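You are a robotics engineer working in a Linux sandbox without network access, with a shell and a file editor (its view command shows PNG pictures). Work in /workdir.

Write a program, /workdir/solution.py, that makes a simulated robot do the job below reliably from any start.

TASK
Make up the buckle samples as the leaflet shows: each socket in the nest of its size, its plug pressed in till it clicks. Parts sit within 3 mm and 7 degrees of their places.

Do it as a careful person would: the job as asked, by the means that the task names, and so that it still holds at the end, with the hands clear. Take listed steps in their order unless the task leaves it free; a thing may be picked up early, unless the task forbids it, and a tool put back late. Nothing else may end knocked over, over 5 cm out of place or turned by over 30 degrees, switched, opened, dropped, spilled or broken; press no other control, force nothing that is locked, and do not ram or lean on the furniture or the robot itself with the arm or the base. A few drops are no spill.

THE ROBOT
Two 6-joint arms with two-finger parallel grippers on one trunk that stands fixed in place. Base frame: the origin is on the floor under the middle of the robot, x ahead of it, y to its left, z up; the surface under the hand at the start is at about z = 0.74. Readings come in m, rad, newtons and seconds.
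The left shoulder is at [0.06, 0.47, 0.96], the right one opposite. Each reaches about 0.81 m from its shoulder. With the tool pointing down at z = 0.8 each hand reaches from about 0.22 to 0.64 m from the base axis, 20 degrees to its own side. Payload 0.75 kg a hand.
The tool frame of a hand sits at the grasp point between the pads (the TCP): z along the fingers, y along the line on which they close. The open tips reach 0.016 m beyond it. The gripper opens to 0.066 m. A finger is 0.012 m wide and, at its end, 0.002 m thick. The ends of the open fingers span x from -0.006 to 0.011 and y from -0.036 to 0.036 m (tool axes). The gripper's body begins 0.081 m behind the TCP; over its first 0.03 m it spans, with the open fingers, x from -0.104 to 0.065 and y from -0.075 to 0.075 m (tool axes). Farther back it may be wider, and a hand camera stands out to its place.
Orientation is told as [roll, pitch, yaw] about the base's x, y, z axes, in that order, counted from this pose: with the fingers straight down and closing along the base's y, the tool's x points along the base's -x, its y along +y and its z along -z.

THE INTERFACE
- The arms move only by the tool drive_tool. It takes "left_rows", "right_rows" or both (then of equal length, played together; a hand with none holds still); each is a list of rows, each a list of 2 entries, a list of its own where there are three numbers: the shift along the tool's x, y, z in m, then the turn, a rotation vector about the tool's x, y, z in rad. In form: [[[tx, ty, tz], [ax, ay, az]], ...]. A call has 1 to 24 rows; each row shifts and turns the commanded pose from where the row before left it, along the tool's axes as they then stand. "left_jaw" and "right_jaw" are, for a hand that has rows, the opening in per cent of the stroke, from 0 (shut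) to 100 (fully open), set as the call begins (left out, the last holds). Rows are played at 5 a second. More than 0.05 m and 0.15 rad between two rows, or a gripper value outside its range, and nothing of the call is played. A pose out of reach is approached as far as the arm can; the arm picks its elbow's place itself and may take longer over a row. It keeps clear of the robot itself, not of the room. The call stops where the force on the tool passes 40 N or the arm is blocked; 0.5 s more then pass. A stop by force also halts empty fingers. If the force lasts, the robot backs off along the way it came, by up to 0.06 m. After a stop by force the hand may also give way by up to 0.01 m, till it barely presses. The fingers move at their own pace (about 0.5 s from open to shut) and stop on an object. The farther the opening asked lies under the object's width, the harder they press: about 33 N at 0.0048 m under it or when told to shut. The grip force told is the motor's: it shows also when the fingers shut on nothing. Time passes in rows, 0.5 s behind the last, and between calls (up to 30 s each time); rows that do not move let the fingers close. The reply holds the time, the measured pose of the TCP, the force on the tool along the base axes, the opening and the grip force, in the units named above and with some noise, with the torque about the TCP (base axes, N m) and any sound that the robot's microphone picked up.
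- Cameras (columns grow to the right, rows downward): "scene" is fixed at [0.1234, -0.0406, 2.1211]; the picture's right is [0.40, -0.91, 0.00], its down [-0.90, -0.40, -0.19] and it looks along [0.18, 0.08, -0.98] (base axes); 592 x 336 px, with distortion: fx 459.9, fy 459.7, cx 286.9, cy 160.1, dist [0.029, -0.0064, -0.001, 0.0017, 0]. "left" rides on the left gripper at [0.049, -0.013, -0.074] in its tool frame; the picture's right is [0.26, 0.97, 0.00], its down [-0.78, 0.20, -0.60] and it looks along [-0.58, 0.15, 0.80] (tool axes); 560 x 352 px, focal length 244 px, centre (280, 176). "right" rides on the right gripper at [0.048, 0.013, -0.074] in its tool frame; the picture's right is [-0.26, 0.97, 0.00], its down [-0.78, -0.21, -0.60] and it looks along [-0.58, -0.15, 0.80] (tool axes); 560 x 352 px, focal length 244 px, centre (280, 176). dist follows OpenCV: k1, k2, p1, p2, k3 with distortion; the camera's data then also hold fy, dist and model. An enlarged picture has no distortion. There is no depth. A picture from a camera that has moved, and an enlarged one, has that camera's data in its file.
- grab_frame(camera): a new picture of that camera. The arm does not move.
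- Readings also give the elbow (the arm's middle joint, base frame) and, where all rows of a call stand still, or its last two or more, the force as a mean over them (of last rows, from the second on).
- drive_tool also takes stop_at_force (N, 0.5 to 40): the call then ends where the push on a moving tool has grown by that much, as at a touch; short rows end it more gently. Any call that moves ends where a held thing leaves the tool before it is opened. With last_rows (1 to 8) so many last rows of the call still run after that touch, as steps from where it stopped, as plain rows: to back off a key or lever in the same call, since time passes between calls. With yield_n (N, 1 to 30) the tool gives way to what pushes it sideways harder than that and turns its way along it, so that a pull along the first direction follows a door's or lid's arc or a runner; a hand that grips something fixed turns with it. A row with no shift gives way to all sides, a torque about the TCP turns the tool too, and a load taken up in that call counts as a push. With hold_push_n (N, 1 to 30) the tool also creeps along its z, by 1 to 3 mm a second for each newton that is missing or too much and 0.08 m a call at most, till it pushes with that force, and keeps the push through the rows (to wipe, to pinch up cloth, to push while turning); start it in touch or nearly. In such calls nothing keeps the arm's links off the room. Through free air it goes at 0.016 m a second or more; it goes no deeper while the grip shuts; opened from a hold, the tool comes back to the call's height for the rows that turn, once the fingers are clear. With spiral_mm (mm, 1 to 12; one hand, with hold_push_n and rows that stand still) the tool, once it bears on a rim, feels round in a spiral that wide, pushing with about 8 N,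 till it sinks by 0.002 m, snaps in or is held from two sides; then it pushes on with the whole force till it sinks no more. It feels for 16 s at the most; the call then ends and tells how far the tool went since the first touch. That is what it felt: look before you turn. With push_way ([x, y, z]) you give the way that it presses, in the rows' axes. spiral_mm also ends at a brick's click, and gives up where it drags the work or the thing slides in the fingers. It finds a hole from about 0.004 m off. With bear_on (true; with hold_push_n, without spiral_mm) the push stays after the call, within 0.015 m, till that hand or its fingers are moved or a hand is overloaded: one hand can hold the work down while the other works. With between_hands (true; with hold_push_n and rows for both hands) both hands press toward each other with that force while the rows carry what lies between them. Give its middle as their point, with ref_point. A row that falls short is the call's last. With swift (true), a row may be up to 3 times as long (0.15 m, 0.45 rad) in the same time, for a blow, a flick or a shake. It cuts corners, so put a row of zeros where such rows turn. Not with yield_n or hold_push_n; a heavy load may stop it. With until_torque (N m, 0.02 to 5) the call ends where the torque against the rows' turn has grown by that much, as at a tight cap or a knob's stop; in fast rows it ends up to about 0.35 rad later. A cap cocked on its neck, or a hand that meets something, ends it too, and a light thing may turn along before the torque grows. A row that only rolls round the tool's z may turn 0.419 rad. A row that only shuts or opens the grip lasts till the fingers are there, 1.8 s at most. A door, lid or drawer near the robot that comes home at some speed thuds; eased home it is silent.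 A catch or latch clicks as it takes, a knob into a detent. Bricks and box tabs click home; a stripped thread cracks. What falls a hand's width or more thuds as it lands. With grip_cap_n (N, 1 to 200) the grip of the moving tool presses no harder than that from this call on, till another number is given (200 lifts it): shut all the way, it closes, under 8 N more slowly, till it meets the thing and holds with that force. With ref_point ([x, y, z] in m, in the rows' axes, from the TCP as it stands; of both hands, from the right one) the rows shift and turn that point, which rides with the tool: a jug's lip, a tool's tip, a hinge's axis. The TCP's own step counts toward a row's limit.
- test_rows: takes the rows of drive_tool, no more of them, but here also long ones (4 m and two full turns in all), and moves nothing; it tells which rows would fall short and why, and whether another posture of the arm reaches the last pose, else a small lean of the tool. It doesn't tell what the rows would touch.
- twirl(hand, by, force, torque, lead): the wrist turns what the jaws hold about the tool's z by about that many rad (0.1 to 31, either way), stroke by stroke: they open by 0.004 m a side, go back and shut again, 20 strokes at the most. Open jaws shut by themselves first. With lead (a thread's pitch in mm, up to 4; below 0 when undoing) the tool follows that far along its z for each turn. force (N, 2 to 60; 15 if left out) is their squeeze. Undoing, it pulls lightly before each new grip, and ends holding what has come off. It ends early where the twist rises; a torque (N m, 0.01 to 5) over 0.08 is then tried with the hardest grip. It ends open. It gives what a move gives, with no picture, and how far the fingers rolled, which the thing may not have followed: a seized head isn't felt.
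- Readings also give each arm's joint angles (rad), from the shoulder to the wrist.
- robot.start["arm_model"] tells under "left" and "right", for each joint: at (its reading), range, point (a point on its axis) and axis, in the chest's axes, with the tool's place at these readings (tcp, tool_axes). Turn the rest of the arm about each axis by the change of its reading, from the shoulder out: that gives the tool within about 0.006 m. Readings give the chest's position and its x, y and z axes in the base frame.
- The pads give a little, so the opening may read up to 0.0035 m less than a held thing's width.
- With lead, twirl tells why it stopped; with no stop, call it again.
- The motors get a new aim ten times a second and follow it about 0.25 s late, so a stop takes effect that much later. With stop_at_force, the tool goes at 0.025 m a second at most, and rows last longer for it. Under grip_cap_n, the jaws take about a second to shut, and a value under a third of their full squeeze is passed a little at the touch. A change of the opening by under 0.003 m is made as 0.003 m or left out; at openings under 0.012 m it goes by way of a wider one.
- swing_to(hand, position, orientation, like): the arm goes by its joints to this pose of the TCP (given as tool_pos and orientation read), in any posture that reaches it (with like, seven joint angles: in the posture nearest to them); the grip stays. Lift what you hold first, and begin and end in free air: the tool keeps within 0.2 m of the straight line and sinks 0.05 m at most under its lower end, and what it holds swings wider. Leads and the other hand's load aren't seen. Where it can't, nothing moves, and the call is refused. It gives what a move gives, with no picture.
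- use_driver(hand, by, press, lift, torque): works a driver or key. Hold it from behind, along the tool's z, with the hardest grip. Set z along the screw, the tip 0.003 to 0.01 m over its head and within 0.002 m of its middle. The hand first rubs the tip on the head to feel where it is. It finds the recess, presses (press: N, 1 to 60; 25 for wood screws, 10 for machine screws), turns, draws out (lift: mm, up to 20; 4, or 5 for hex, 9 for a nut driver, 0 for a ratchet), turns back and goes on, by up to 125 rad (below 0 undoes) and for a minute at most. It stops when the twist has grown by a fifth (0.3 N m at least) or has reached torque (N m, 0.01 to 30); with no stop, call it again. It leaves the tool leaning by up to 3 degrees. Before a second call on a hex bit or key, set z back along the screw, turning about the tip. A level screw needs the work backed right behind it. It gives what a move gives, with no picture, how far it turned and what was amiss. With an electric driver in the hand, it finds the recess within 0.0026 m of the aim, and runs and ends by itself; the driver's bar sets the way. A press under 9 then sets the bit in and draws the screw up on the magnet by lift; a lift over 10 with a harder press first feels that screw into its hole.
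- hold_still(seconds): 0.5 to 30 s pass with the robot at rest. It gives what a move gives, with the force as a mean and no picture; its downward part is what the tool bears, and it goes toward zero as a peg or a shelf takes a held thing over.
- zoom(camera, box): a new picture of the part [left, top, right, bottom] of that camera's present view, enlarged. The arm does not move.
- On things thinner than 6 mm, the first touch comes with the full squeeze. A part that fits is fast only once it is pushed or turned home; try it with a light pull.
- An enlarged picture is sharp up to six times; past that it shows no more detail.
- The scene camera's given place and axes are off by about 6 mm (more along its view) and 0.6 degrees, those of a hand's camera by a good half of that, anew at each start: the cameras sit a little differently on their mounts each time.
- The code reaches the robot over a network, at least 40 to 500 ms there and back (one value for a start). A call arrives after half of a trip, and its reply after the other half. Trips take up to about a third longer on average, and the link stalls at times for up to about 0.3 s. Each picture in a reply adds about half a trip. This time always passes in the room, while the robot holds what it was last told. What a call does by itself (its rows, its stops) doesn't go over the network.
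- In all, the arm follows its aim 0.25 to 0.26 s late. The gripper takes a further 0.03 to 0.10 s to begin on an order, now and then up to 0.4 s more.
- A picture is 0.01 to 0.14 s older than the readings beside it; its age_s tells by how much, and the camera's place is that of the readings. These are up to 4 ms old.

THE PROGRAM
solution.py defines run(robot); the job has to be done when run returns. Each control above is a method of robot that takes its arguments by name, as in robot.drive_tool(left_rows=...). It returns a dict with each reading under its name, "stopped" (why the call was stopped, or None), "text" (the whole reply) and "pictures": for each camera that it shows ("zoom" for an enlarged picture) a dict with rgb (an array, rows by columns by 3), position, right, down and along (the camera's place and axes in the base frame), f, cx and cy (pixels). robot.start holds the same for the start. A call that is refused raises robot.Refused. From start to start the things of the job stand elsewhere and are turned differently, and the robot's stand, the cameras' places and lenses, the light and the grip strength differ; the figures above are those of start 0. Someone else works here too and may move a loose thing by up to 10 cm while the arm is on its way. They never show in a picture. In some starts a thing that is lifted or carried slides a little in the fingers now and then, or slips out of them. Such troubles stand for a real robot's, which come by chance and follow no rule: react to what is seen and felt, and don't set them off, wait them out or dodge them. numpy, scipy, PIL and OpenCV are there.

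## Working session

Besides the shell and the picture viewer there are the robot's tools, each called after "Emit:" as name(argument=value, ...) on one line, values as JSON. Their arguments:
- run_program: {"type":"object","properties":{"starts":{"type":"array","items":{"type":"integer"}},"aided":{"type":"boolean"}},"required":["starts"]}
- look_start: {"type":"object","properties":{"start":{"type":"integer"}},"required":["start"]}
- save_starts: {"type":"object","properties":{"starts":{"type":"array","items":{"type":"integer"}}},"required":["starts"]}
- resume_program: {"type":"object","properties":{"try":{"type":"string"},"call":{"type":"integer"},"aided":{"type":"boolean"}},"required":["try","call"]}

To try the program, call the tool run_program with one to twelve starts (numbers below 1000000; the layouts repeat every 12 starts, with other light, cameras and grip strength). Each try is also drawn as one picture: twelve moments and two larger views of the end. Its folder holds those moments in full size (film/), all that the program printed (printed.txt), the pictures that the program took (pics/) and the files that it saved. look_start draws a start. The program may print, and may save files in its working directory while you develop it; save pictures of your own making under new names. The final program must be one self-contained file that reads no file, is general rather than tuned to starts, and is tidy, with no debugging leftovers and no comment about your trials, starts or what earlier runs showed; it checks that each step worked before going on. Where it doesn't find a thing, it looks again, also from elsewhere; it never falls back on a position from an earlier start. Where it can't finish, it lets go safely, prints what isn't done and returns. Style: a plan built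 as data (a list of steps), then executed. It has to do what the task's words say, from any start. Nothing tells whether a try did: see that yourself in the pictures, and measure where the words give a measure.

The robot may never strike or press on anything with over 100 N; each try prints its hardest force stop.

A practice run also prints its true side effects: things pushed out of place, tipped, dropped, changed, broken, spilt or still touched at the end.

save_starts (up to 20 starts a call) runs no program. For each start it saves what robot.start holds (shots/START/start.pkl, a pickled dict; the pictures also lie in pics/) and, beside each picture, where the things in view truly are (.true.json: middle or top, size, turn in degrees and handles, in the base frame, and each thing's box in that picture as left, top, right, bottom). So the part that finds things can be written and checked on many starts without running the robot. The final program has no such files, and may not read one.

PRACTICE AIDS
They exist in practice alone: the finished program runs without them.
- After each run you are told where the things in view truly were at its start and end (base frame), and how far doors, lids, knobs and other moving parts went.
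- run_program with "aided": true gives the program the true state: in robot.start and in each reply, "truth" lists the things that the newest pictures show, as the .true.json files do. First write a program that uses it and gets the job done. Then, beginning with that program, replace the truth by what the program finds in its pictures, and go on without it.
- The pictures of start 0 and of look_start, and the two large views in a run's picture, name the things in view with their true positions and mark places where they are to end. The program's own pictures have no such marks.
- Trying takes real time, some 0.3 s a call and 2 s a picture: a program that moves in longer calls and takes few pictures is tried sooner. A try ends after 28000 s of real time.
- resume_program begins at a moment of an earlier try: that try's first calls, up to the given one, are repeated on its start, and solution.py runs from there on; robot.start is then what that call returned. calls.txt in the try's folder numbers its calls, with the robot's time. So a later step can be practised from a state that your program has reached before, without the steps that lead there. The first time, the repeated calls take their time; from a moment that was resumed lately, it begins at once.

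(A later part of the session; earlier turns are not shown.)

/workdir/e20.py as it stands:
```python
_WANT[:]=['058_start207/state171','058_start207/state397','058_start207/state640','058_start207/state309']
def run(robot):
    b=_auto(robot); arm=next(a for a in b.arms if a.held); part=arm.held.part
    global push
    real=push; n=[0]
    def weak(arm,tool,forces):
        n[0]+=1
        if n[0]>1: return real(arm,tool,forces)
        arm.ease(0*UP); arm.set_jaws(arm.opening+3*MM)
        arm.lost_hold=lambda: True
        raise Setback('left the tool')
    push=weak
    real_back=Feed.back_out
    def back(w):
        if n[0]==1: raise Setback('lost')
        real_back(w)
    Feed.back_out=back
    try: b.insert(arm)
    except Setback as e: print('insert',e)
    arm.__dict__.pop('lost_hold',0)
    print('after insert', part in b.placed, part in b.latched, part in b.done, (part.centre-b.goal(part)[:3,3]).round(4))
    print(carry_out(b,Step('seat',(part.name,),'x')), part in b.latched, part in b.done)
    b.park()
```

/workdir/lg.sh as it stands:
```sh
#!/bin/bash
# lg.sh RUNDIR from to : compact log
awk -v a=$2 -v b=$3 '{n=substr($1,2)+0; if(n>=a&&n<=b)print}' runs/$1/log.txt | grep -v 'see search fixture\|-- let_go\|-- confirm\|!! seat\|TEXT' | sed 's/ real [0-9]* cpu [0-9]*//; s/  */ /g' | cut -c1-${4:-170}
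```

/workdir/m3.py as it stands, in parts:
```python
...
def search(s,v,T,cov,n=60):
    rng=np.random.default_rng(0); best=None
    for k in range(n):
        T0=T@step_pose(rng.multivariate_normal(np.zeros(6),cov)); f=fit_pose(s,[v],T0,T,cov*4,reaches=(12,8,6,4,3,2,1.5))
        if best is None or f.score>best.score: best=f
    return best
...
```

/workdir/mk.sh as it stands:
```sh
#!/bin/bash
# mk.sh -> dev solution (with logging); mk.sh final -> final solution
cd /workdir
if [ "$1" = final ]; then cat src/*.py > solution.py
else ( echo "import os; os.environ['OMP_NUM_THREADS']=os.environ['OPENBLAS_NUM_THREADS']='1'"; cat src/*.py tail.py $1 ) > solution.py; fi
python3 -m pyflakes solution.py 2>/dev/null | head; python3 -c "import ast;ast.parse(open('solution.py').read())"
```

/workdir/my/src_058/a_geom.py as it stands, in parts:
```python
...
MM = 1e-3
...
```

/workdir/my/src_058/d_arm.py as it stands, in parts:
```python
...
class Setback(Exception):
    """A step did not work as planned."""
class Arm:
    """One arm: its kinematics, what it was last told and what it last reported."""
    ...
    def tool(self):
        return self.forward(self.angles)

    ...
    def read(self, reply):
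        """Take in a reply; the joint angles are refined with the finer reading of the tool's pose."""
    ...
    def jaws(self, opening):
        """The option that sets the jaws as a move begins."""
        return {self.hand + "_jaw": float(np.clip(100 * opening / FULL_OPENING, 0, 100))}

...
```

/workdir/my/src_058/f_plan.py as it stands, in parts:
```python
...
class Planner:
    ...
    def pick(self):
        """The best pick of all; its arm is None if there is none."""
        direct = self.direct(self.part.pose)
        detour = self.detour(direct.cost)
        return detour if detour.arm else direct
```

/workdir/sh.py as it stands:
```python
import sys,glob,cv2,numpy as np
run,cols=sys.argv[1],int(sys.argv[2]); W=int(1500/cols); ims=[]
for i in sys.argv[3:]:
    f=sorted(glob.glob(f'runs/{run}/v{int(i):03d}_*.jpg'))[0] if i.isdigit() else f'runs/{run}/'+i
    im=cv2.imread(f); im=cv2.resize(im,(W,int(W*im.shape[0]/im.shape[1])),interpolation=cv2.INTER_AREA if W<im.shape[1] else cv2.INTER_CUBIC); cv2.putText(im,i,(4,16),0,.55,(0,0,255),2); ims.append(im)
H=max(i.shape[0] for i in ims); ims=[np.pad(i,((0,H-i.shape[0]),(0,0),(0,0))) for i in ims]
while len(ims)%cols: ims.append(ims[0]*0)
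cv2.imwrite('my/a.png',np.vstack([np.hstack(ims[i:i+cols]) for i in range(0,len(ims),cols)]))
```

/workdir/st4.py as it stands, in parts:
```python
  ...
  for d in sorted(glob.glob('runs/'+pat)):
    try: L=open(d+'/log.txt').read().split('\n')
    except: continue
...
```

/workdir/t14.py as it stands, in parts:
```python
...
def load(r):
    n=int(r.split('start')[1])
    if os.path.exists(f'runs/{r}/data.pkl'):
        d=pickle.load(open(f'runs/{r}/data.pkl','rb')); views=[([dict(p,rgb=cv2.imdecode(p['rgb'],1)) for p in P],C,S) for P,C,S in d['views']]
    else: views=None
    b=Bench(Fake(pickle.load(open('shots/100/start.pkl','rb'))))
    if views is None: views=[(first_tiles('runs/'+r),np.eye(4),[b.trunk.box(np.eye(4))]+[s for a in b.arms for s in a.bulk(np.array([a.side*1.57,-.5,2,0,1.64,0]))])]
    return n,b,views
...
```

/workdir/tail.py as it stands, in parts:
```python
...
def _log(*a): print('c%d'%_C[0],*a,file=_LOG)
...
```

```bash
cd /workdir && grep -H 'STOPPED\|thud\|slipped\|not in the hand' runs/0[23]*_start*/log.txt | sed 's/runs\///; s/\/log.txt//' | cut -c1-200 | tail -30; echo; grep -h 'TEXT' runs/05[078]_start*/log.txt | sed 's/^c[0-9]* *//; s/[-0-9.]\+/#/g' | sort | uniq -c | sort -rn | head; grep -h HEARD runs/05[078]_start*/log.txt | sed 's/^c[0-9]* *//' | sort | uniq -c
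python3 - <<'EOF'
import re,glob
# large in-hand moves between successive see_held
n=0;tot=0
for f in sorted(glob.glob('/workdir/runs/05[078]_start*/log.txt')):
    for l in open(f):
        m=re.search(r'see_held search (\w+ \w+) ([\d.]+) \d+ \[(.*) \| (.*)\]',l)
        if m:
            tot+=1
            t=[abs(float(v)) for v in m.group(3).split()]; r=[abs(float(v)) for v in m.group(4).split()]
            if max(t)>3.5 or max(r)>6: n+=1; print(f[14:-8],l.strip()[:110])
print(n,tot)
EOF
```

```text
023_start6:c167   STOPPED stopped in row 2 (left hand): the force on the tool passed its limit at 40 N (the readings are from after the stop); the commanded pose is now the measured one
023_start6:c190   STOPPED stopped in row 2 (left hand): the force on the tool passed its limit at 40 N (the readings are from after the stop); the commanded pose is now the measured one
023_start7:c94   STOPPED stopped in row 4 (right hand): the held thing left the tool; the commanded pose is now the measured one

    150 HEARD : snap
050_start27 c207    v64 see_held search red socket 0.80 328 [0.2 0.2 -3.6 | 0.5 0.9 0.1]
050_start27 c382    v113 see_held search blue plug 0.87 151 [-0.3 -0.2 -4.5 | -0.5 0.8 0.2]
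050_start29 c492    v157 see_held search green plug 0.56 384 [0.4 -2.4 -4.1 | -7.9 -0.5 0.1]
050_start29 c492    v158 see_held search green plug 0.79 493 [0.1 0.8 -6.9 | 1.9 0.1 -0.1]
050_start29 c496    v160 see_held search green plug 0.53 373 [0.2 -4.8 -2.6 | -10.1 0.3 -0.3]
050_start31 c268    v82 see_held search red plug 0.72 396 [-0.1 -0.7 -4.9 | -0.3 0.3 0.7]
050_start34 c114    v37 see_held search white plug 0.76 446 [-0.0 -3.8 0.1 | -4.4 0.1 -0.2]
057_start35 c64    v23 see_held search green socket 0.85 455 [0.1 -1.5 -5.4 | -2.8 -0.2 0.0]
058_start200 c339    v104 see_held search blue plug 0.75 485 [-0.1 -1.1 -5.0 | -0.9 0.1 0.1]
058_start200 c558    v175 see_held search black plug 0.80 751 [-0.1 -0.2 -4.9 | 4.4 0.1 0.1]
058_start201 c343    v113 see_held search blue plug 0.85 580 [0.1 0.7 -3.6 | 1.9 -0.2 -0.2]
058_start201 c388    v128 see_held search green socket 0.80 266 [-0.6 0.2 -4.1 | 0.4 0.2 -0.0]
058_start201 c425    v141 see_held search green plug 0.85 627 [0.3 1.1 -6.3 | 2.7 -0.7 0.4]
058_start202 c203    v71 see_held search red plug 0.76 497 [0.1 -3.7 0.0 | -4.0 -0.5 -0.2]
058_start202 c475    v156 see_held search black socket 0.73 231 [-2.5 -0.6 -4.1 | -0.9 6.0 0.5]
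058_start203 c567    v169 see_held search black socket 0.87 354 [-0.0 0.2 -3.6 | 0.0 -0.7 0.3]
058_start206 c158    v45 see_held search white plug 0.78 332 [-0.1 -5.9 0.9 | -9.4 -0.0 0.2]
058_start206 c588    v170 see_held search black socket 0.78 328 [-0.2 -0.0 -6.6 | -0.3 -0.0 0.1]
058_start209 c453    v139 see_held search green socket 0.83 433 [-0.1 2.5 -4.1 | -1.4 0.2 0.1]
058_start211 c331    v99 see_held search blue socket 0.71 182 [2.1 0.1 1.7 | 0.1 -6.6 0.4]
20 1182
```

```bash
cd /workdir && cat > e21.py <<'EOF'
# stress test: drop the held part at random moments of a carry
_play=Arm.play; _RNG=[None]; _DROPS=[0]; _CARRY=[0]; _WHEN=[]
def _dropping(arm,commands,**o):
    if _RNG[0] is None:
        _RNG[0]=np.random.default_rng(int(abs(arm.robot.start['left_tool_pos'][0])*1e4)+7); _WHEN.extend(_RNG[0].choice(14,3,replace=False).tolist())
    names=[sys._getframe(k).f_code.co_name for k in range(1,6)]
    if arm.held and 'travel' in names and 'glide' not in names and len(commands)>3:
        _CARRY[0]+=1
        if _CARRY[0]-1 in _WHEN:
            k=int(_RNG[0].integers(1,len(commands)+1))
            _play(arm,commands[:k],**o); _log('DROP',arm.held.part.name,'at',(arm.tool@arm.held.pose)[:3,3].round(3))
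            _play(arm,[arm.command]*2,**arm.jaws(arm.opening+12*MM)); _play(arm,[arm.command]*3,**arm.jaws(0))
            raise Setback('TEST DROP')
    return _play(arm,commands,**o)
Arm.play=_dropping
EOF
./mk.sh e21.py
```

```text
(no output)
```

Emit:
run_program(starts=[36,37,38,39,40,41,42,43,44,45], aided=true)

```text
start 36: the program ran to its end; ended at 1167 s after 729 calls; force stops 0; side effects: none; picture: runs/065_start36/film.png
truly, at the start (base frame, m): white buckle socket middle [0.469, 0.38, 0.76], turned -75.0 degrees; red buckle socket middle [0.351, -0.051, 0.761], turned 15.0 degrees; blue buckle socket middle [0.432, 0.101, 0.762], turned 35.0 degrees; green buckle socket middle [0.416, -0.035, 0.764], turned -74.0 degrees; black buckle socket middle [0.622, -0.068, 0.766], turned 150.0 degrees; white buckle plug middle [0.587, 0.053, 0.745], turned 9.0 degrees; red buckle plug middle [0.294, -0.112, 0.746], turned 38.0 degrees; blue buckle plug middle [0.498, -0.265, 0.778], turned -113.0 degrees; green buckle plug middle [0.366, -0.208, 0.777], turned -113.0 degrees; black buckle plug middle [0.454, -0.246, 0.774], turned -113.0 degrees; plug holder middle [0.41, -0.227, 0.758], turned -113.0 degrees; socket holder middle [0.551, 0.245, 0.748], turned -90.0 degrees
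truly, at the end (base frame, m): white buckle socket middle [0.542, 0.131, 0.77], turned -90.0 degrees; red buckle socket middle [0.542, 0.079, 0.771], turned -90.0 degrees; blue buckle socket middle [0.542, 0.021, 0.772], turned -90.0 degrees; green buckle socket middle [0.542, -0.043, 0.774], turned -90.0 degrees; black buckle socket middle [0.542, -0.116, 0.776], turned -90.0 degrees; white buckle plug middle [0.542, 0.131, 0.79], turned 90.0 degrees; red buckle plug middle [0.542, 0.079, 0.791], turned 90.0 degrees; blue buckle plug middle [0.542, 0.021, 0.792], turned -90.0 degrees; green buckle plug middle [0.542, -0.043, 0.793], turned 90.0 degrees; black buckle plug middle [0.542, -0.116, 0.796], turned -90.0 degrees
Setback at the black socket into the 50 mm nest: the right hand did not get round the black socket.
Setback at the black socket into the 50 mm nest: TEST DROP.
Setback at the black socket into the 50 mm nest: TEST DROP.
Setback at the black socket into the 50 mm nest: TEST DROP.
All five buckles are made up.

start 37: the program ran to its end; ended at 764 s after 489 calls; force stops 0; side effects: none; picture: runs/065_start37/film.png
truly, at the start (base frame, m): white buckle socket middle [0.572, 0.309, 0.76], turned 37.0 degrees; red buckle socket middle [0.651, -0.044, 0.761], turned -126.0 degrees; blue buckle socket middle [0.417, 0.047, 0.762], turned 42.0 degrees; green buckle socket middle [0.371, 0.083, 0.764], turned -86.0 degrees; black buckle socket middle [0.632, 0.269, 0.766], turned 72.0 degrees; white buckle plug middle [0.396, -0.315, 0.745], turned 134.0 degrees; red buckle plug middle [0.477, -0.071, 0.746], turned -5.0 degrees; blue buckle plug middle [0.677, -0.281, 0.778], turned -86.0 degrees; green buckle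 plug middle [0.533, -0.29, 0.777], turned -86.0 degrees; black buckle plug middle [0.629, -0.284, 0.774], turned -86.0 degrees; socket holder middle [0.551, 0.195, 0.748], turned -90.0 degrees
truly, at the end (base frame, m): white buckle socket middle [0.542, 0.081, 0.77], turned 90.0 degrees; red buckle socket middle [0.542, 0.029, 0.771], turned -90.0 degrees; blue buckle socket middle [0.542, -0.029, 0.772], turned 90.0 degrees; green buckle socket middle [0.371, 0.083, 0.764], turned -86.0 degrees; black buckle socket middle [0.632, 0.269, 0.766], turned 72.0 degrees; white buckle plug middle [0.542, 0.081, 0.79], turned 90.0 degrees; red buckle plug middle [0.542, 0.029, 0.791], turned 90.0 degrees; blue buckle plug middle [0.637, -0.008, 0.746], turned 91.0 degrees; green buckle plug middle [0.533, -0.29, 0.777], turned -86.0 degrees; black buckle plug middle [0.629, -0.284, 0.774], turned -86.0 degrees
Setback at fetching out parts that would be shut in: TEST DROP.
Setback at the white plug into its socket: TEST DROP.
Setback at the blue plug into its socket: TEST DROP.
Setback at the blue plug into its socket: the blue plug cannot be gripped.
Setback at the blue plug into its socket: the blue plug cannot be gripped.
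Setback at the blue plug into its socket: the blue plug cannot be gripped.
Setback at the blue plug into its socket: the blue plug cannot be gripped.
Setback at the blue plug into its socket: the blue plug cannot be gripped.
Not done: the blue plug into its socket; the green socket into the 38 mm nest; the green plug into its socket; the black socket into the 50 mm nest; the black plug into its socket; clearing the hands.

start 38: the program ran to its end; ended at 1105 s after 651 calls; force stops 0; side effects: none; picture: runs/065_start38/film.png
truly, at the start (base frame, m): white buckle socket middle [0.607, 0.077, 0.76], turned -16.0 degrees; red buckle socket middle [0.388, 0.151, 0.761], turned -53.0 degrees; blue buckle socket middle [0.458, 0.097, 0.762], turned -90.0 degrees; green buckle socket middle [0.643, 0.026, 0.764], turned -9.0 degrees; black buckle socket middle [0.329, 0.273, 0.766], turned 25.0 degrees; white buckle plug middle [0.706, -0.212, 0.745], turned -85.0 degrees; red buckle plug middle [0.354, -0.006, 0.746], turned 29.0 degrees; blue buckle plug middle [0.561, -0.257, 0.778], turned -74.0 degrees; green buckle plug middle [0.422, -0.295, 0.777], turned -74.0 degrees; black buckle plug middle [0.514, -0.27, 0.774], turned -74.0 degrees; plug holder middle [0.468, -0.282, 0.758], turned -74.0 degrees; socket holder middle [0.551, 0.245, 0.748], turned -90.0 degrees
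truly, at the end (base frame, m): white buckle socket middle [0.542, 0.131, 0.77], turned -91.0 degrees; red buckle socket middle [0.542, 0.079, 0.771], turned -91.0 degrees; blue buckle socket middle [0.542, 0.021, 0.772], turned 89.0 degrees; green buckle socket middle [0.542, -0.043, 0.774], turned 90.0 degrees; black buckle socket middle [0.542, -0.116, 0.776], turned -90.0 degrees; white buckle plug middle [0.542, 0.131, 0.79], turned 89.0 degrees; red buckle plug middle [0.542, 0.079, 0.791], turned 89.0 degrees; blue buckle plug middle [0.542, 0.021, 0.792], turned -91.0 degrees; green buckle plug middle [0.542, -0.043, 0.793], turned 90.0 degrees; black buckle plug middle [0.542, -0.116, 0.796], turned -90.0 degrees
Setback at the white plug into its socket: the white plug is not where it seemed to be.
Setback at the red plug into its socket: TEST DROP.
Setback at the blue socket into the 32 mm nest: TEST DROP.
Setback at the black socket into the 50 mm nest: TEST DROP.
All five buckles are made up.

start 39: the program ran to its end; ended at 650 s after 447 calls; force stops 0; side effects: none; picture: runs/065_start39/film.png
truly, at the start (base frame, m): white buckle socket middle [0.43, -0.019, 0.76], turned 54.0 degrees; red buckle socket middle [0.438, 0.129, 0.761], turned 158.0 degrees; blue buckle socket middle [0.506, 0.359, 0.762], turned 36.0 degrees; green buckle socket middle [0.29, 0.099, 0.764], turned 148.0 degrees; black buckle socket middle [0.63, 0.146, 0.766], turned -64.0 degrees; white buckle plug middle [0.621, -0.03, 0.745], turned -165.0 degrees; red buckle plug middle [0.41, -0.256, 0.746], turned 179.0 degrees; blue buckle plug middle [0.661, -0.274, 0.778], turned -102.0 degrees; green buckle plug middle [0.52, -0.243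, 0.777], turned -102.0 degrees; black buckle plug middle [0.614, -0.264, 0.774], turned -102.0 degrees; plug holder middle [0.567, -0.253, 0.758], turned -102.0 degrees; socket holder middle [0.551, 0.245, 0.748], turned -90.0 degrees
truly, at the end (base frame, m): white buckle socket middle [0.542, 0.131, 0.77], turned 90.0 degrees; red buckle socket middle [0.542, 0.079, 0.771], turned 90.0 degrees; blue buckle socket middle [0.542, 0.021, 0.772], turned 90.0 degrees; green buckle socket middle [0.29, 0.099, 0.764], turned 148.0 degrees; black buckle socket middle [0.63, 0.146, 0.766], turned -64.0 degrees; white buckle plug middle [0.542, 0.131, 0.79], turned 90.0 degrees; red buckle plug middle [0.542, 0.079, 0.791], turned 90.0 degrees; blue buckle plug middle [0.561, -0.07, 0.788], turned 155.0 degrees; green buckle plug middle [0.52, -0.243, 0.777], turned -102.0 degrees; black buckle plug middle [0.614, -0.264, 0.774], turned -102.0 degrees
Setback at the blue plug into its socket: TEST DROP.
Setback at the blue plug into its socket: the blue plug cannot be gripped.
Setback at the blue plug into its socket: the blue plug cannot be gripped.
Setback at the blue plug into its socket: the blue plug cannot be gripped.
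Setback at the blue plug into its socket: the blue plug cannot be gripped.
Setback at the blue plug into its socket: the blue plug cannot be gripped.
Not done: the blue plug into its socket; the green socket into the 38 mm nest; the green plug into its socket; the black socket into the 50 mm nest; the black plug into its socket; clearing the hands.

start 40: the program ran to its end; ended at 714 s after 429 calls; force stops 0; side effects: none; picture: runs/065_start40/film.png
truly, at the start (base frame, m): white buckle socket middle [0.609, 0.065, 0.76], turned -110.0 degrees; red buckle socket middle [0.377, 0.191, 0.761], turned -99.0 degrees; blue buckle socket middle [0.51, 0.368, 0.762], turned -158.0 degrees; green buckle socket middle [0.617, -0.029, 0.764], turned -41.0 degrees; black buckle socket middle [0.472, -0.004, 0.766], turned 112.0 degrees; white buckle plug middle [0.483, -0.102, 0.745], turned 175.0 degrees; red buckle plug middle [0.463, -0.361, 0.746], turned -88.0 degrees; blue buckle plug middle [0.589, -0.244, 0.778], turned -77.0 degrees; green buckle plug middle [0.449, -0.278, 0.777], turned -77.0 degrees; black buckle plug middle [0.542, -0.255, 0.774], turned -77.0 degrees; plug holder middle [0.495, -0.267, 0.758], turned -77.0 degrees; socket holder middle [0.551, 0.245, 0.748], turned -90.0 degrees; buckle leaflet middle [0.769, -0.081, 0.873], turned -93.0 degrees
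truly, at the end (base frame, m): white buckle socket middle [0.542, 0.131, 0.77], turned -90.0 degrees; red buckle socket middle [0.377, 0.191, 0.761], turned -99.0 degrees; blue buckle socket middle [0.51, 0.368, 0.762], turned -158.0 degrees; green buckle socket middle [0.617, -0.029, 0.764], turned -41.0 degrees; black buckle socket middle [0.472, -0.004, 0.766], turned 112.0 degrees; white buckle plug middle [0.542, 0.131, 0.791], turned 90.0 degrees; red buckle plug middle [0.463, -0.361, 0.746], turned -88.0 degrees; blue buckle plug middle [0.589, -0.244, 0.778], turned -77.0 degrees; green buckle plug middle [0.449, -0.278, 0.777], turned -77.0 degrees; black buckle plug middle [0.542, -0.255, 0.774], turned -77.0 degrees
Setback at the white plug into its socket: TEST DROP.
solution.py:1339: RuntimeWarning: divide by zero encountered in scalar divide
  edge = pose(rot(2, np.arctan((b[0] - a[0]) / (a[1] - b[1]))), a)
Setback at the white plug into its socket: the white plug is not where it seemed to be.
Setback at the white plug into its socket: the white plug is not where it seemed to be.
Setback at the white plug into its socket: the white plug is not where it seemed to be.
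Setback at the white plug into its socket: the white plug cannot be gripped.
Setback at the white plug into its socket: the white plug cannot be gripped.
Not done: the white plug into its socket; the red socket into the 25 mm nest; the red plug into its socket; the blue socket into the 32 mm nest; the blue plug into its socket; the green socket into the 38 mm nest; the green plug into its socket; the black socket into the 50 mm nest; the black plug into its socket; clearing the hands.

start 41: the program ran to its end; ended at 1206 s after 660 calls; force stops 0; side effects: none; picture: runs/065_start41/film.png
truly, at the start (base frame, m): white buckle socket middle [0.445, -0.025, 0.76], turned 40.0 degrees; red buckle socket middle [0.638, 0.006, 0.761], turned -44.0 degrees; blue buckle socket middle [0.344, 0.075, 0.762], turned 176.0 degrees; green buckle socket middle [0.613, 0.089, 0.764], turned 107.0 degrees; black buckle socket middle [0.287, 0.212, 0.766], turned -26.0 degrees; white buckle plug middle [0.49, -0.271, 0.745], turned 85.0 degrees; red buckle plug middle [0.422, 0.106, 0.746], turned 121.0 degrees; blue buckle plug middle [0.66, -0.174, 0.778], turned -90.0 degrees; green buckle plug middle [0.516, -0.174, 0.777], turned -90.0 degrees; black buckle plug middle [0.612, -0.174, 0.774], turned -90.0 degrees; socket holder middle [0.551, 0.295, 0.748], turned -90.0 degrees; plug holder middle [0.564, -0.174, 0.758], turned -90.0 degrees
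truly, at the end (base frame, m): white buckle socket middle [0.542, 0.181, 0.77], turned 90.0 degrees; red buckle socket middle [0.542, 0.129, 0.771], turned -90.0 degrees; blue buckle socket middle [0.542, 0.072, 0.772], turned 90.0 degrees; green buckle socket middle [0.542, 0.007, 0.774], turned -90.0 degrees; black buckle socket middle [0.542, -0.066, 0.776], turned -90.0 degrees; white buckle plug middle [0.542, 0.181, 0.79], turned 91.0 degrees; red buckle plug middle [0.542, 0.129, 0.791], turned 89.0 degrees; blue buckle plug middle [0.542, 0.072, 0.792], turned -90.0 degrees; green buckle plug middle [0.542, 0.007, 0.793], turned -89.0 degrees; black buckle plug middle [0.542, -0.066, 0.796], turned -90.0 degrees
Setback at the white plug into its socket: TEST DROP.
Setback at the green socket into the 38 mm nest: TEST DROP.
Setback at the green socket into the 38 mm nest: the green socket is not where it seemed to be.
Setback at the black socket into the 50 mm nest: TEST DROP.
All five buckles are made up.

start 42: the program ran to its end; ended at 1057 s after 683 calls; force stops 0; side effects: none; picture: runs/065_start42/film.png
truly, at the start (base frame, m): white buckle socket middle [0.61, 0.13, 0.76], turned 150.0 degrees; red buckle socket middle [0.671, 0.15, 0.761], turned 143.0 degrees; blue buckle socket middle [0.463, 0.028, 0.762], turned -54.0 degrees; green buckle socket middle [0.37, 0.273, 0.764], turned 132.0 degrees; black buckle socket middle [0.352, 0.129, 0.766], turned 31.0 degrees; white buckle plug middle [0.383, -0.27, 0.745], turned 10.0 degrees; red buckle plug middle [0.431, -0.096, 0.746], turned -7.0 degrees; blue buckle plug middle [0.645, -0.193, 0.778], turned -65.0 degrees; green buckle plug middle [0.515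, -0.255, 0.777], turned -65.0 degrees; black buckle plug middle [0.602, -0.214, 0.774], turned -65.0 degrees; socket holder middle [0.551, 0.245, 0.748], turned -90.0 degrees
truly, at the end (base frame, m): white buckle socket middle [0.542, 0.131, 0.77], turned 90.0 degrees; red buckle socket middle [0.542, 0.079, 0.771], turned 90.0 degrees; blue buckle socket middle [0.542, 0.022, 0.772], turned -90.0 degrees; green buckle socket middle [0.542, -0.043, 0.774], turned -90.0 degrees; black buckle socket middle [0.542, -0.116, 0.776], turned 90.0 degrees; white buckle plug middle [0.542, 0.131, 0.79], turned 90.0 degrees; red buckle plug middle [0.542, 0.079, 0.791], turned 90.0 degrees; blue buckle plug middle [0.542, 0.022, 0.792], turned -90.0 degrees; green buckle plug middle [0.542, -0.043, 0.793], turned -90.0 degrees; black buckle plug middle [0.542, -0.116, 0.796], turned -90.0 degrees
Setback at the red plug into its socket: TEST DROP.
Setback at the red plug into its socket: the red plug is not where it seemed to be.
Setback at the red plug into its socket: TEST DROP.
Setback at the red plug into its socket: TEST DROP.
All five buckles are made up.

start 43: the program ran to its end; ended at 1284 s after 722 calls; force stops 0; side effects: none; picture: runs/065_start43/film.png
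truly, at the start (base frame, m): white buckle socket middle [0.374, 0.113, 0.76], turned 83.0 degrees; red buckle socket middle [0.663, 0.412, 0.761], turned -76.0 degrees; blue buckle socket middle [0.452, 0.398, 0.762], turned -11.0 degrees; green buckle socket middle [0.455, 0.205, 0.764], turned 30.0 degrees; black buckle socket middle [0.404, 0.055, 0.766], turned -151.0 degrees; white buckle plug middle [0.636, -0.057, 0.745], turned 74.0 degrees; blue buckle plug middle [0.633, -0.223, 0.778], turned -88.0 degrees; green buckle plug middle [0.489, -0.227, 0.777], turned -88.0 degrees; black buckle plug middle [0.585, -0.224, 0.774], turned -88.0 degrees; socket holder middle [0.551, 0.295, 0.748], turned -90.0 degrees; buckle leaflet middle [0.805, 0.091, 0.873], turned -84.0 degrees
truly, at the end (base frame, m): white buckle socket middle [0.542, 0.181, 0.77], turned 90.0 degrees; red buckle socket middle [0.542, 0.129, 0.771], turned -90.0 degrees; blue buckle socket middle [0.542, 0.071, 0.772], turned -90.0 degrees; green buckle socket middle [0.542, 0.007, 0.774], turned 90.0 degrees; black buckle socket middle [0.542, -0.066, 0.776], turned -90.0 degrees; white buckle plug middle [0.542, 0.181, 0.79], turned 90.0 degrees; red buckle plug middle [0.542, 0.129, 0.791], turned 90.0 degrees; blue buckle plug middle [0.542, 0.071, 0.792], turned -90.0 degrees; green buckle plug middle [0.542, 0.007, 0.793], turned 90.0 degrees; black buckle plug middle [0.542, -0.066, 0.796], turned -90.0 degrees
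Setback at the white socket into the 20 mm nest: TEST DROP.
Setback at the red plug into its socket: TEST DROP.
Setback at the blue socket into the 32 mm nest: the blue socket did not go in.
Setback at the green plug into its socket: TEST DROP.
All five buckles are made up.

start 44: the program ran to its end; ended at 1173 s after 677 calls; force stops 0; side effects: none; picture: runs/065_start44/film.png
truly, at the start (base frame, m): white buckle socket middle [0.442, 0.211, 0.76], turned -57.0 degrees; red buckle socket middle [0.317, 0.389, 0.761], turned -161.0 degrees; blue buckle socket middle [0.656, 0.212, 0.762], turned -163.0 degrees; green buckle socket middle [0.649, 0.491, 0.764], turned -88.0 degrees; black buckle socket middle [0.316, 0.16, 0.766], turned -41.0 degrees; white buckle plug middle [0.476, 0.282, 0.745], turned 141.0 degrees; red buckle plug middle [0.363, 0.045, 0.746], turned 124.0 degrees; blue buckle plug middle [0.648, -0.018, 0.778], turned -67.0 degrees; green buckle plug middle [0.515, -0.074, 0.777], turned -67.0 degrees; black buckle plug middle [0.604, -0.037, 0.774], turned -67.0 degrees; socket holder middle [0.529, 0.429, 0.748], turned -71.0 degrees; plug holder middle [0.559, -0.056, 0.758], turned -67.0 degrees
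truly, at the end (base frame, m): white buckle socket middle [0.542, 0.331, 0.77], turned -90.0 degrees; red buckle socket middle [0.542, 0.28, 0.771], turned 90.0 degrees; blue buckle socket middle [0.542, 0.221, 0.772], turned 90.0 degrees; green buckle socket middle [0.542, 0.157, 0.774], turned -90.0 degrees; black buckle socket middle [0.542, 0.085, 0.776], turned -90.0 degrees; white buckle plug middle [0.542, 0.331, 0.79], turned 90.0 degrees; red buckle plug middle [0.542, 0.28, 0.791], turned 90.0 degrees; blue buckle plug middle [0.542, 0.221, 0.792], turned -90.0 degrees; green buckle plug middle [0.542, 0.157, 0.793], turned -90.0 degrees; black buckle plug middle [0.542, 0.085, 0.796], turned -90.0 degrees
Setback at the green socket into the 38 mm nest: TEST DROP.
Setback at the green socket into the 38 mm nest: TEST DROP.
Setback at the green socket into the 38 mm nest: the green socket is not where it seemed to be.
Setback at the black socket into the 50 mm nest: TEST DROP.
All five buckles are made up.

start 45: the program ran to its end; ended at 352 s after 221 calls; force stops 0; side effects: none; picture: runs/065_start45/film.png
truly, at the start (base frame, m): white buckle socket middle [0.476, 0.266, 0.76], turned 179.0 degrees; red buckle socket middle [0.597, 0.3, 0.761], turned 127.0 degrees; blue buckle socket middle [0.358, 0.261, 0.762], turned 176.0 degrees; green buckle socket middle [0.408, 0.143, 0.764], turned -155.0 degrees; black buckle socket middle [0.593, 0.098, 0.766], turned -87.0 degrees; white buckle plug middle [0.45, -0.174, 0.745], turned -60.0 degrees; red buckle plug middle [0.432, -0.094, 0.746], turned -103.0 degrees; blue buckle plug middle [0.641, -0.369, 0.778], turned -119.0 degrees; green buckle plug middle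 [0.515, -0.3, 0.777], turned -119.0 degrees; black buckle plug middle [0.599, -0.346, 0.774], turned -119.0 degrees; socket holder middle [0.551, 0.195, 0.748], turned -90.0 degrees; plug holder middle [0.557, -0.323, 0.758], turned -119.0 degrees
truly, at the end (base frame, m): white buckle socket middle [0.542, 0.081, 0.77], turned -90.0 degrees; red buckle socket middle [0.637, 0.032, 0.746], turned 60.0 degrees; blue buckle socket middle [0.358, 0.261, 0.762], turned 176.0 degrees; green buckle socket middle [0.408, 0.143, 0.764], turned -155.0 degrees; black buckle socket middle [0.593, 0.098, 0.766], turned -87.0 degrees; white buckle plug middle [0.542, 0.081, 0.79], turned 89.0 degrees; red buckle plug middle [0.432, -0.094, 0.746], turned -103.0 degrees; blue buckle plug middle [0.641, -0.369, 0.778], turned -119.0 degrees; green buckle plug middle [0.515, -0.3, 0.777], turned -119.0 degrees; black buckle plug middle [0.599, -0.346, 0.774], turned -119.0 degrees
Setback at the red socket into the 25 mm nest: TEST DROP.
Setback at the red socket into the 25 mm nest: the red socket cannot be gripped.
Setback at the red socket into the 25 mm nest: the red socket cannot be gripped.
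Setback at the red socket into the 25 mm nest: the red socket cannot be gripped.
Setback at the red socket into the 25 mm nest: the red socket cannot be gripped.
Setback at the red socket into the 25 mm nest: the red socket cannot be gripped.
Not done: the red socket into the 25 mm nest; the red plug into its socket; the blue socket into the 32 mm nest; the blue plug into its socket; the green socket into the 38 mm nest; the green plug into its socket; the black socket into the 50 mm nest; the black plug into its socket; clearing the hands.
```

```bash
cd /workdir && for s in 37 39 45; do echo == $s; grep -A14 'DROP ' runs/065_start$s/log.txt | tail -15 | grep 'DROP \|TRUE\|stock\|PICK'| cut -c1-150; done; echo; ./lg.sh 065_start43 0 999 170 | grep -A200 'PICK blue socket' | grep 'PICK\|forced\|ENTER\|TILT\|!! ins' | head -48
python3 - <<'EOF'
import pickle
s=pickle.load(open('/workdir/runs/065_start43/start.pkl','rb')); print(s['arm_model']['left']['range'])
EOF
python3 - <<'EOF'
import cv2,glob,numpy as np
ims=[]
for s in (37,39,45):
    f=sorted(glob.glob(f'/workdir/runs/065_start{s}/v*_top.jpg'))[-1]; im=cv2.imread(f); ims.append(cv2.resize(im[50:400,400:850],None,fx=1.1,fy=1.1))
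cv2.imwrite('/workdir/my/a.png',np.hstack(ims))
EOF
```

```text
== 37
c448 DROP blue plug at [ 0.622 -0.136  0.867]
c451   TRUE blue plug [ 0.637 -0.008  0.746] 91.0 tilt 90
c461 v126 stock t2.8 missing [] eye [ 0.26 -0.22  1.88]
== 39
c382 DROP blue plug at [ 0.593 -0.073  0.864]
c385   TRUE blue plug [ 0.561 -0.07   0.788] 155.0 tilt 180
c397 v118 stock t2.7 missing ['blue plug'] eye [0.29 0.01 1.77]
c402 v119 stock t0.0 missing ['blue plug'] eye [0.42 0.24 1.08]
c407 v120 stock t0.2 missing ['blue plug'] eye [0.41 0.41 1.1 ]
== 45
c179 DROP red socket at [0.54  0.024 0.855]
c182   TRUE red socket [0.637 0.032 0.746] 60.0 tilt 90
c193 v58 stock t4.8 missing [] eye [0.3  0.27 1.74]

c294 PICK blue socket left F skew0 op+12 [20 hi q 0.69 1.52 0.02 1.28 0.04] [20 hi q 1.05 0.78 -0.32 1.14 -2.04] c1.2 t0.0 at [0.456 0.401 0.762] up 2
c303 TILT blue socket est 4.7 true 1
c307 TILT blue socket est 4.6 true 8
c310 TILT blue socket est 4.5 true 8
c313 forced [-2. 0. -3.] miss [-1.2 -1. 0.1] read [-8.7, 7.8, 12.2] CLICK
c314 forced [-1.5 0. -3. ] miss [-2.2 -1.7 1.2] read [-13.9, 9.6, 7.4] CLICK
c314 ENTER False slant 5
c317 TILT blue socket est 4.7 true 8
c321 forced [-2. 0. -3.] miss [ 0.1 -0.2 0.1] read [-7.3, 6.7, 8.3] CLICK
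c322 forced [-1.5 0. -3. ] miss [-0.3 1.9 -0.8] read [-13.1, 9.2, 4.5] CLICK
c322 ENTER False slant 5
c325 TILT blue socket est 4.9 true 9
c330 forced [-2. 0. -3.] miss [-1.3 1.3 -1.1] read [-6.5, 5.7, 9.9] CLICK
c331 forced [-1.5 0. -3. ] miss [-1.9 1.8 -1.3] read [-12.1, 8.8, 6.1] CLICK
c331 ENTER False slant 5
c334 TILT blue socket est 4.9 true 9
c337 forced [-2. 0. -3.] miss [-0.5 -1.1 1.1] read [-0.5, 3.4, 9.0] CLICK
c338 forced [-1.5 0. -3. ] miss [-0.3 1.5 -1. ] read [-14.6, 10.1, 3.1] CLICK
c338 ENTER False slant 5
c341 TILT blue socket est 4.6 true 9
c344 forced [-2. 0. -3.] miss [-2.2 -0.2 1.3] read [-0.2, 1.8, 9.4] CLICK
c345 forced [-1.5 0. -3. ] miss [-1.2 2.1 -0.6] read [-13.9, 8.7, 2.9] CLICK
c345 ENTER False slant 5
c348 TILT blue socket est 4.9 true 9
c352 forced [-2. 0. -3.] miss [-0.9 -2.1 1.3] read [-9.3, 8.9, 9.8] CLICK
c353 forced [-1.5 0. -3. ] miss [-2.2 1.5 -0.8] read [-15.1, 10.5, 3.7] CLICK
c353 ENTER False slant 5
c356 TILT blue socket est 5.1 true 9
c362 forced [-2. 0. -3.] miss [-0.4 2.5 -0.2] read [-5.0, 3.5, 8.8] CLICK
c363 forced [-1.5 0. -3. ] miss [-0.2 1.9 -0.3] read [-7.8, 5.8, 4.2] CLICK
c363 ENTER False slant 5
c364 !! insert Setback the blue socket did not go in
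c364 !! insert Setback the blue socket did not go in
c370 TILT blue socket est 0.7 true 4
c392 PICK blue socket left F skew0 op+12 [25 lo q 0.45 2.03 -0.75 0.57 1.66] [25 lo q 1.02 0.85 -0.42 1.07 1.18] c1.7 t0.0 at [0.295 0.122 0.762] up 2
c401 TILT blue socket est 0.5 true 0
c405 TILT blue socket est 4.7 true 5
c408 TILT blue socket est 4.6 true 5
c412 forced [-2. 0. -3.] miss [ 0.6 -0.1 -7.9] read [5.8, -1.6, 4.3] CLICK
c412 ENTER True slant 5
c413 forced [-0. -0. -4.] miss [ 0.1 -0.1 -13.2] read [-1.7, 1.0, 6.3] 
c414 forced [ -0. -0. -10.] miss [ -0.4 -0.4 -13.5] read [2.3, -2.0, 13.6] 
c427 PICK blue plug right E skew0 op+12 [30 lo q 0.83 1.22 -0.38 0.65 0.72] fetch c5.8 t0.0 at [ 0.632 -0.221 0.778] up 2
c438 TILT blue plug est 0.4 true 0
c443 TILT blue plug est 71.5 true 72
c460 PICK blue plug left E skew0 op+12 [40 hi q 0.98 1.19 0.20 1.64 0.25] [50 lo q 0.84 1.34 1.17 0.69 -1.73] c0.9 t0.0 at [0.299 0.166 0.746] up 1
c474 TILT blue plug est 89.8 true 90
c478 TILT blue plug est 11.1 true 11
[[-3.05433, 3.05433], [-1.81514, 1.22173], [0.0, 0.0], [0.03491, 3.10669], [-3.05433, 3.05433], [-1.8326, 2.19911], [-3.05433, 3.05433]]
```

View /workdir/my/a.png

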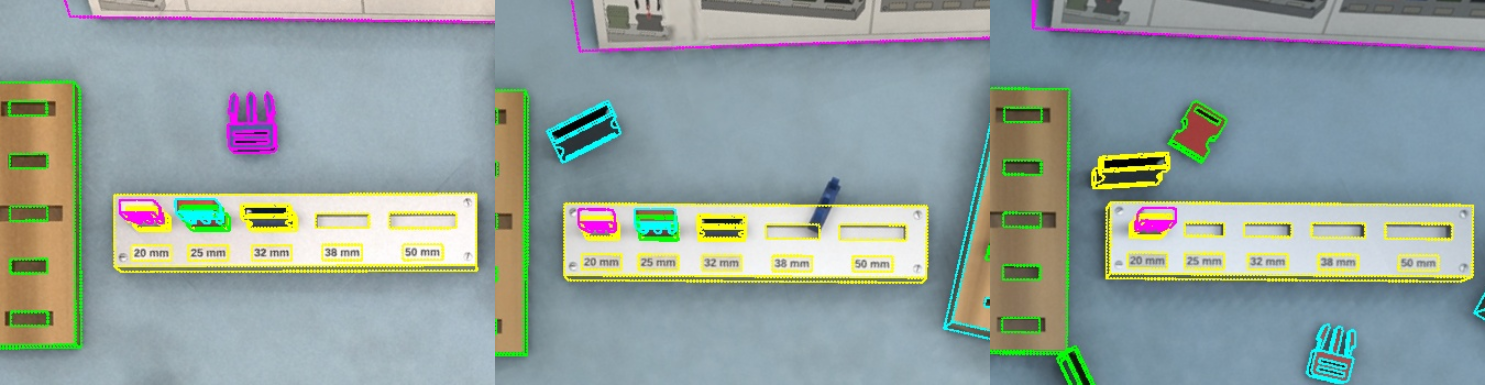

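```bash
cd /workdir && ./lg.sh 065_start43 294 311 170 | grep 'v[0-9]\|TILT\|jaws\|home'; ./lg.sh 058_start211 316 336 170 | grep 'v[0-9]\|TILT\|jaws\|home'; ids=$(./lg.sh 065_start43 296 308 170 | grep -o ' v[0-9]* ' | tr -d 'v ' | head -6); echo $ids; python3 sh.py 065_start43 3 $ids
```

```text
c294 v99 stock t3.8 missing [] eye [-0. -0.79 1.63]
c296 v100 see search blue socket 0.91 214 [0.6 -0.2 -1.4 | -0.0 -0.1 2.5]
c298 v101 see search blue socket 0.87 216 [-0.3 -0.4 -0.6 | -0.4 -0.1 -0.1]
c299 home_in [-0.8 -1.2 -0.7 | 0.2 -0.1 0.4]
c300 home_in [0.9 -0.7 -0.0 | 0.0 -0.0 0.2]
c301 jaws 0.0 -> 10.7, 26 N
c303 v102 see_held fit blue socket 0.81 180 [-0.2 0.1 0.1 | 0.3 -0.2 -0.1]
c303 v103 see_held search blue socket 0.86 195 [1.2 -0.8 1.4 | -2.2 -3.7 -0.1]
c303 TILT blue socket est 4.7 true 1
c307 v104 see_held fit blue socket 0.84 198 [0.0 -0.1 0.2 | -0.2 -0.1 0.0]
c307 v105 see_held search blue socket 0.83 198 [0.1 -0.1 0.2 | -0.2 -0.2 0.0]
c307 TILT blue socket est 4.6 true 8
c310 v107 see_held fit blue socket 0.83 197 [-0.1 -0.0 -0.2 | -0.0 -0.0 0.0]
c310 v108 see_held search blue socket 0.85 197 [-0.0 -0.0 0.1 | -0.0 0.1 -0.0]
c310 TILT blue socket est 4.5 true 8
c316 v93 stock t4.2 missing [] eye [ 0.04 -0.13 1.91]
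c318 v94 see search blue socket 0.87 214 [-0.9 -0.4 -1.5 | -0.1 -0.1 -0.3]
c320 v95 see search blue socket 0.80 216 [-0.1 0.4 -0.2 | 0.5 -0.0 -0.0]
c322 home_in [-0.0 -0.7 1.0 | 0.0 -0.1 -0.2]
c324 home_in [-0.3 -0.3 -0.7 | -0.1 0.0 0.1]
c325 jaws 0.0 -> 10.5, 33 N
c327 v96 see_held fit blue socket 0.80 171 [0.2 0.1 -0.3 | 0.3 -0.1 -0.0]
c327 v97 see_held search blue socket 0.84 168 [0.5 -0.7 -0.3 | -1.9 -1.1 -0.1]
c331 v98 see_held fit blue socket 0.66 170 [-0.2 -0.0 -0.1 | 0.1 0.2 0.0]
c331 v99 see_held search blue socket 0.71 182 [2.1 0.1 1.7 | 0.1 -6.6 0.4]
c334 v101 see_held fit blue socket 0.75 186 [0.1 0.4 0.2 | 0.6 -0.0 0.2]
c334 v102 see_held search blue socket 0.78 190 [0.2 0.5 0.6 | 0.3 0.1 0.5]
100 101 102 103 104 105
```

View /workdir/my/a.png

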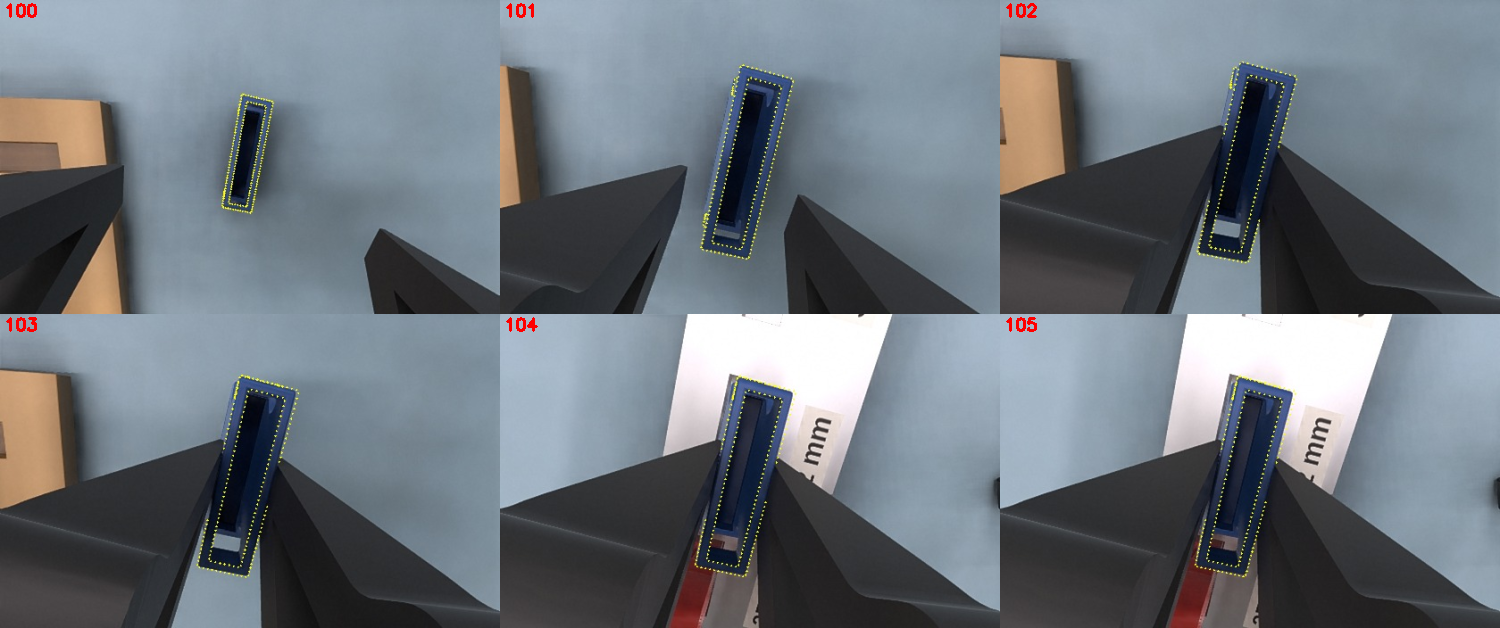

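```bash
cd /workdir && cat > st5.py <<'EOF'
import re,glob,sys,collections,numpy as np
rows=[]
for pat in sys.argv[1:]:
  for d in sorted(glob.glob('runs/'+pat)):
    try: L=open(d+'/log.txt').read().split('\n')
    except: continue
    cur=None
    for l in L:
        if ' PICK ' in l: pick=l; cur=None
        if '-- insert' in l:
            m=re.findall(r'\[(\d+) (\w+) q ([^\]]*)\]',pick)
            cur=dict(kind=pick.split()[3],ax=pick.split()[5],lean=int(m[-1][0])*(1 if m[-1][1]=='lo' else -1),n=0,err=[]); rows.append(cur)
        if cur and 'ENTER' in l: cur['n']+=1
        m=re.search(r'TILT .* est ([\d.]+) true (\d+)',l)
        if cur and m and not cur['n']: cur['err'].append(abs(float(m[1])-int(m[2])))
b=collections.defaultdict(list)
for r in rows:
    if r['n']: b[(r['kind'],r['ax'],int(np.floor(r['lean']/15)*15))].append(r)
for k in sorted(b):
    e=[r['err'][-1] for r in b[k] if r['err']]
    print(k,len(b[k]),sorted(collections.Counter(r['n'] for r in b[k]).items()),'err mean %.1f max %.1f'%(np.mean(e or [0]),max(e or [0])))
EOF
python3 st5.py '050_*' '057_*' '058_*' '065_*'; echo; python3 - <<'EOF'
import re,glob
# moves of parts that the robot did not cause: TRUE lines just before a "not where it seemed"
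for f in sorted(glob.glob('/workdir/runs/0[2-6]*_start*/log.txt')):
    L=open(f).read().split('\n')
    for i,l in enumerate(L):
        m=re.search(r'!! seat Setback the (\w+ \w+) is (not where|no longer)',l)
        if m:
            P=[x for x in L[:i] if 'PICK '+m[1] in x]; N=[x for x in L[i:] if 'PICK '+m[1] in x]
            g=lambda x:[float(v) for v in re.search(r'at \[([^\]]*)\]',x)[1].split()]
            try:
                a,b=g(P[-1]),g(N[0])
                if abs(a[0]-b[0])+abs(a[1]-b[1])>0.02: print(f[14:-8],m[1],a,b)
            except Exception as e: pass
EOF
```

```text
('plug', 'E', -60) 53 [(1, 52), (2, 1)] err mean 0.3 max 1.1
('plug', 'E', -45) 11 [(1, 10), (4, 1)] err mean 0.2 max 0.7
('plug', 'E', -30) 10 [(1, 9), (2, 1)] err mean 0.6 max 1.5
('plug', 'E', 0) 6 [(1, 6)] err mean 0.1 max 0.3
('plug', 'E', 15) 12 [(1, 12)] err mean 0.5 max 1.0
('plug', 'E', 30) 7 [(1, 7)] err mean 0.7 max 1.1
('plug', 'E', 45) 28 [(1, 28)] err mean 0.8 max 1.4
('plug', 'E', 60) 5 [(1, 5)] err mean 1.1 max 1.3
('plug', 'E', 75) 4 [(1, 4)] err mean 0.9 max 0.9
('plug', 'F', -60) 7 [(1, 7)] err mean 0.6 max 1.2
('plug', 'F', -45) 5 [(1, 5)] err mean 0.4 max 1.2
('plug', 'F', -30) 1 [(1, 1)] err mean 1.2 max 1.2
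('plug', 'F', 0) 8 [(1, 8)] err mean 0.2 max 0.3
('plug', 'F', 15) 10 [(1, 10)] err mean 0.1 max 0.3
('plug', 'F', 30) 10 [(1, 10)] err mean 0.2 max 0.7
('plug', 'F', 45) 5 [(1, 5)] err mean 0.3 max 0.4
('plug', 'F', 60) 3 [(1, 3)] err mean 0.2 max 0.3
('socket', 'E', -60) 15 [(1, 14), (2, 1)] err mean 0.3 max 0.7
('socket', 'E', -45) 5 [(1, 4), (2, 1)] err mean 0.1 max 0.2
('socket', 'E', -15) 4 [(1, 4)] err mean 0.3 max 0.4
('socket', 'E', 0) 7 [(1, 7)] err mean 0.4 max 0.8
('socket', 'E', 15) 17 [(1, 16), (2, 1)] err mean 0.4 max 1.2
('socket', 'E', 30) 16 [(1, 14), (2, 2)] err mean 0.1 max 0.3
('socket', 'E', 60) 6 [(1, 6)] err mean 0.9 max 1.4
('socket', 'E', 75) 1 [(1, 1)] err mean 1.1 max 1.1
('socket', 'F', -45) 6 [(1, 5), (3, 1)] err mean 0.6 max 1.2
('socket', 'F', -30) 10 [(1, 8), (4, 1), (7, 1)] err mean 0.8 max 3.5
('socket', 'F', -15) 8 [(1, 8)] err mean 0.3 max 1.0
('socket', 'F', 0) 16 [(1, 15), (2, 1)] err mean 0.3 max 0.8
('socket', 'F', 15) 40 [(1, 40)] err mean 0.2 max 0.7
('socket', 'F', 30) 35 [(1, 34), (2, 1)] err mean 0.3 max 1.4
('socket', 'F', 45) 4 [(1, 3), (2, 1)] err mean 0.4 max 0.6

021_start1 white plug [0.404, -0.312, 0.745] [0.42, -0.409, 0.745]
021_start9 red plug [0.431, -0.096, 0.746] [0.397, -0.055, 0.746]
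032_start7 white plug [0.638, -0.055, 0.745] [0.614, 0.013, 0.745]
050_start28 white socket [0.483, -0.101, 0.745] [0.608, 0.065, 0.76]
050_start30 blue plug [0.338, -0.159, 0.746] [0.384, -0.116, 0.746]
050_start35 white socket [0.408, 0.217, 0.745] [0.663, 0.383, 0.76]
050_start35 white socket [0.66, 0.382, 0.76] [0.418, 0.207, 0.745]
057_start100 red plug [0.462, -0.363, 0.746] [0.392, -0.426, 0.746]
057_start153 white plug [0.3, 0.082, 0.745] [0.313, 0.147, 0.745]
057_start26 red plug [0.301, 0.162, 0.746] [0.252, 0.12, 0.746]
058_start200 black plug [0.38, 0.161, 0.747] [0.401, 0.115, 0.747]
058_start206 red plug [0.356, -0.004, 0.746] [0.436, -0.016, 0.746]
065_start38 white plug [0.706, -0.208, 0.745] [0.664, -0.128, 0.745]
065_start42 red plug [0.406, -0.101, 0.746] [0.451, -0.043, 0.746]
065_start44 green socket [0.432, 0.104, 0.746] [0.382, 0.137, 0.746]
```

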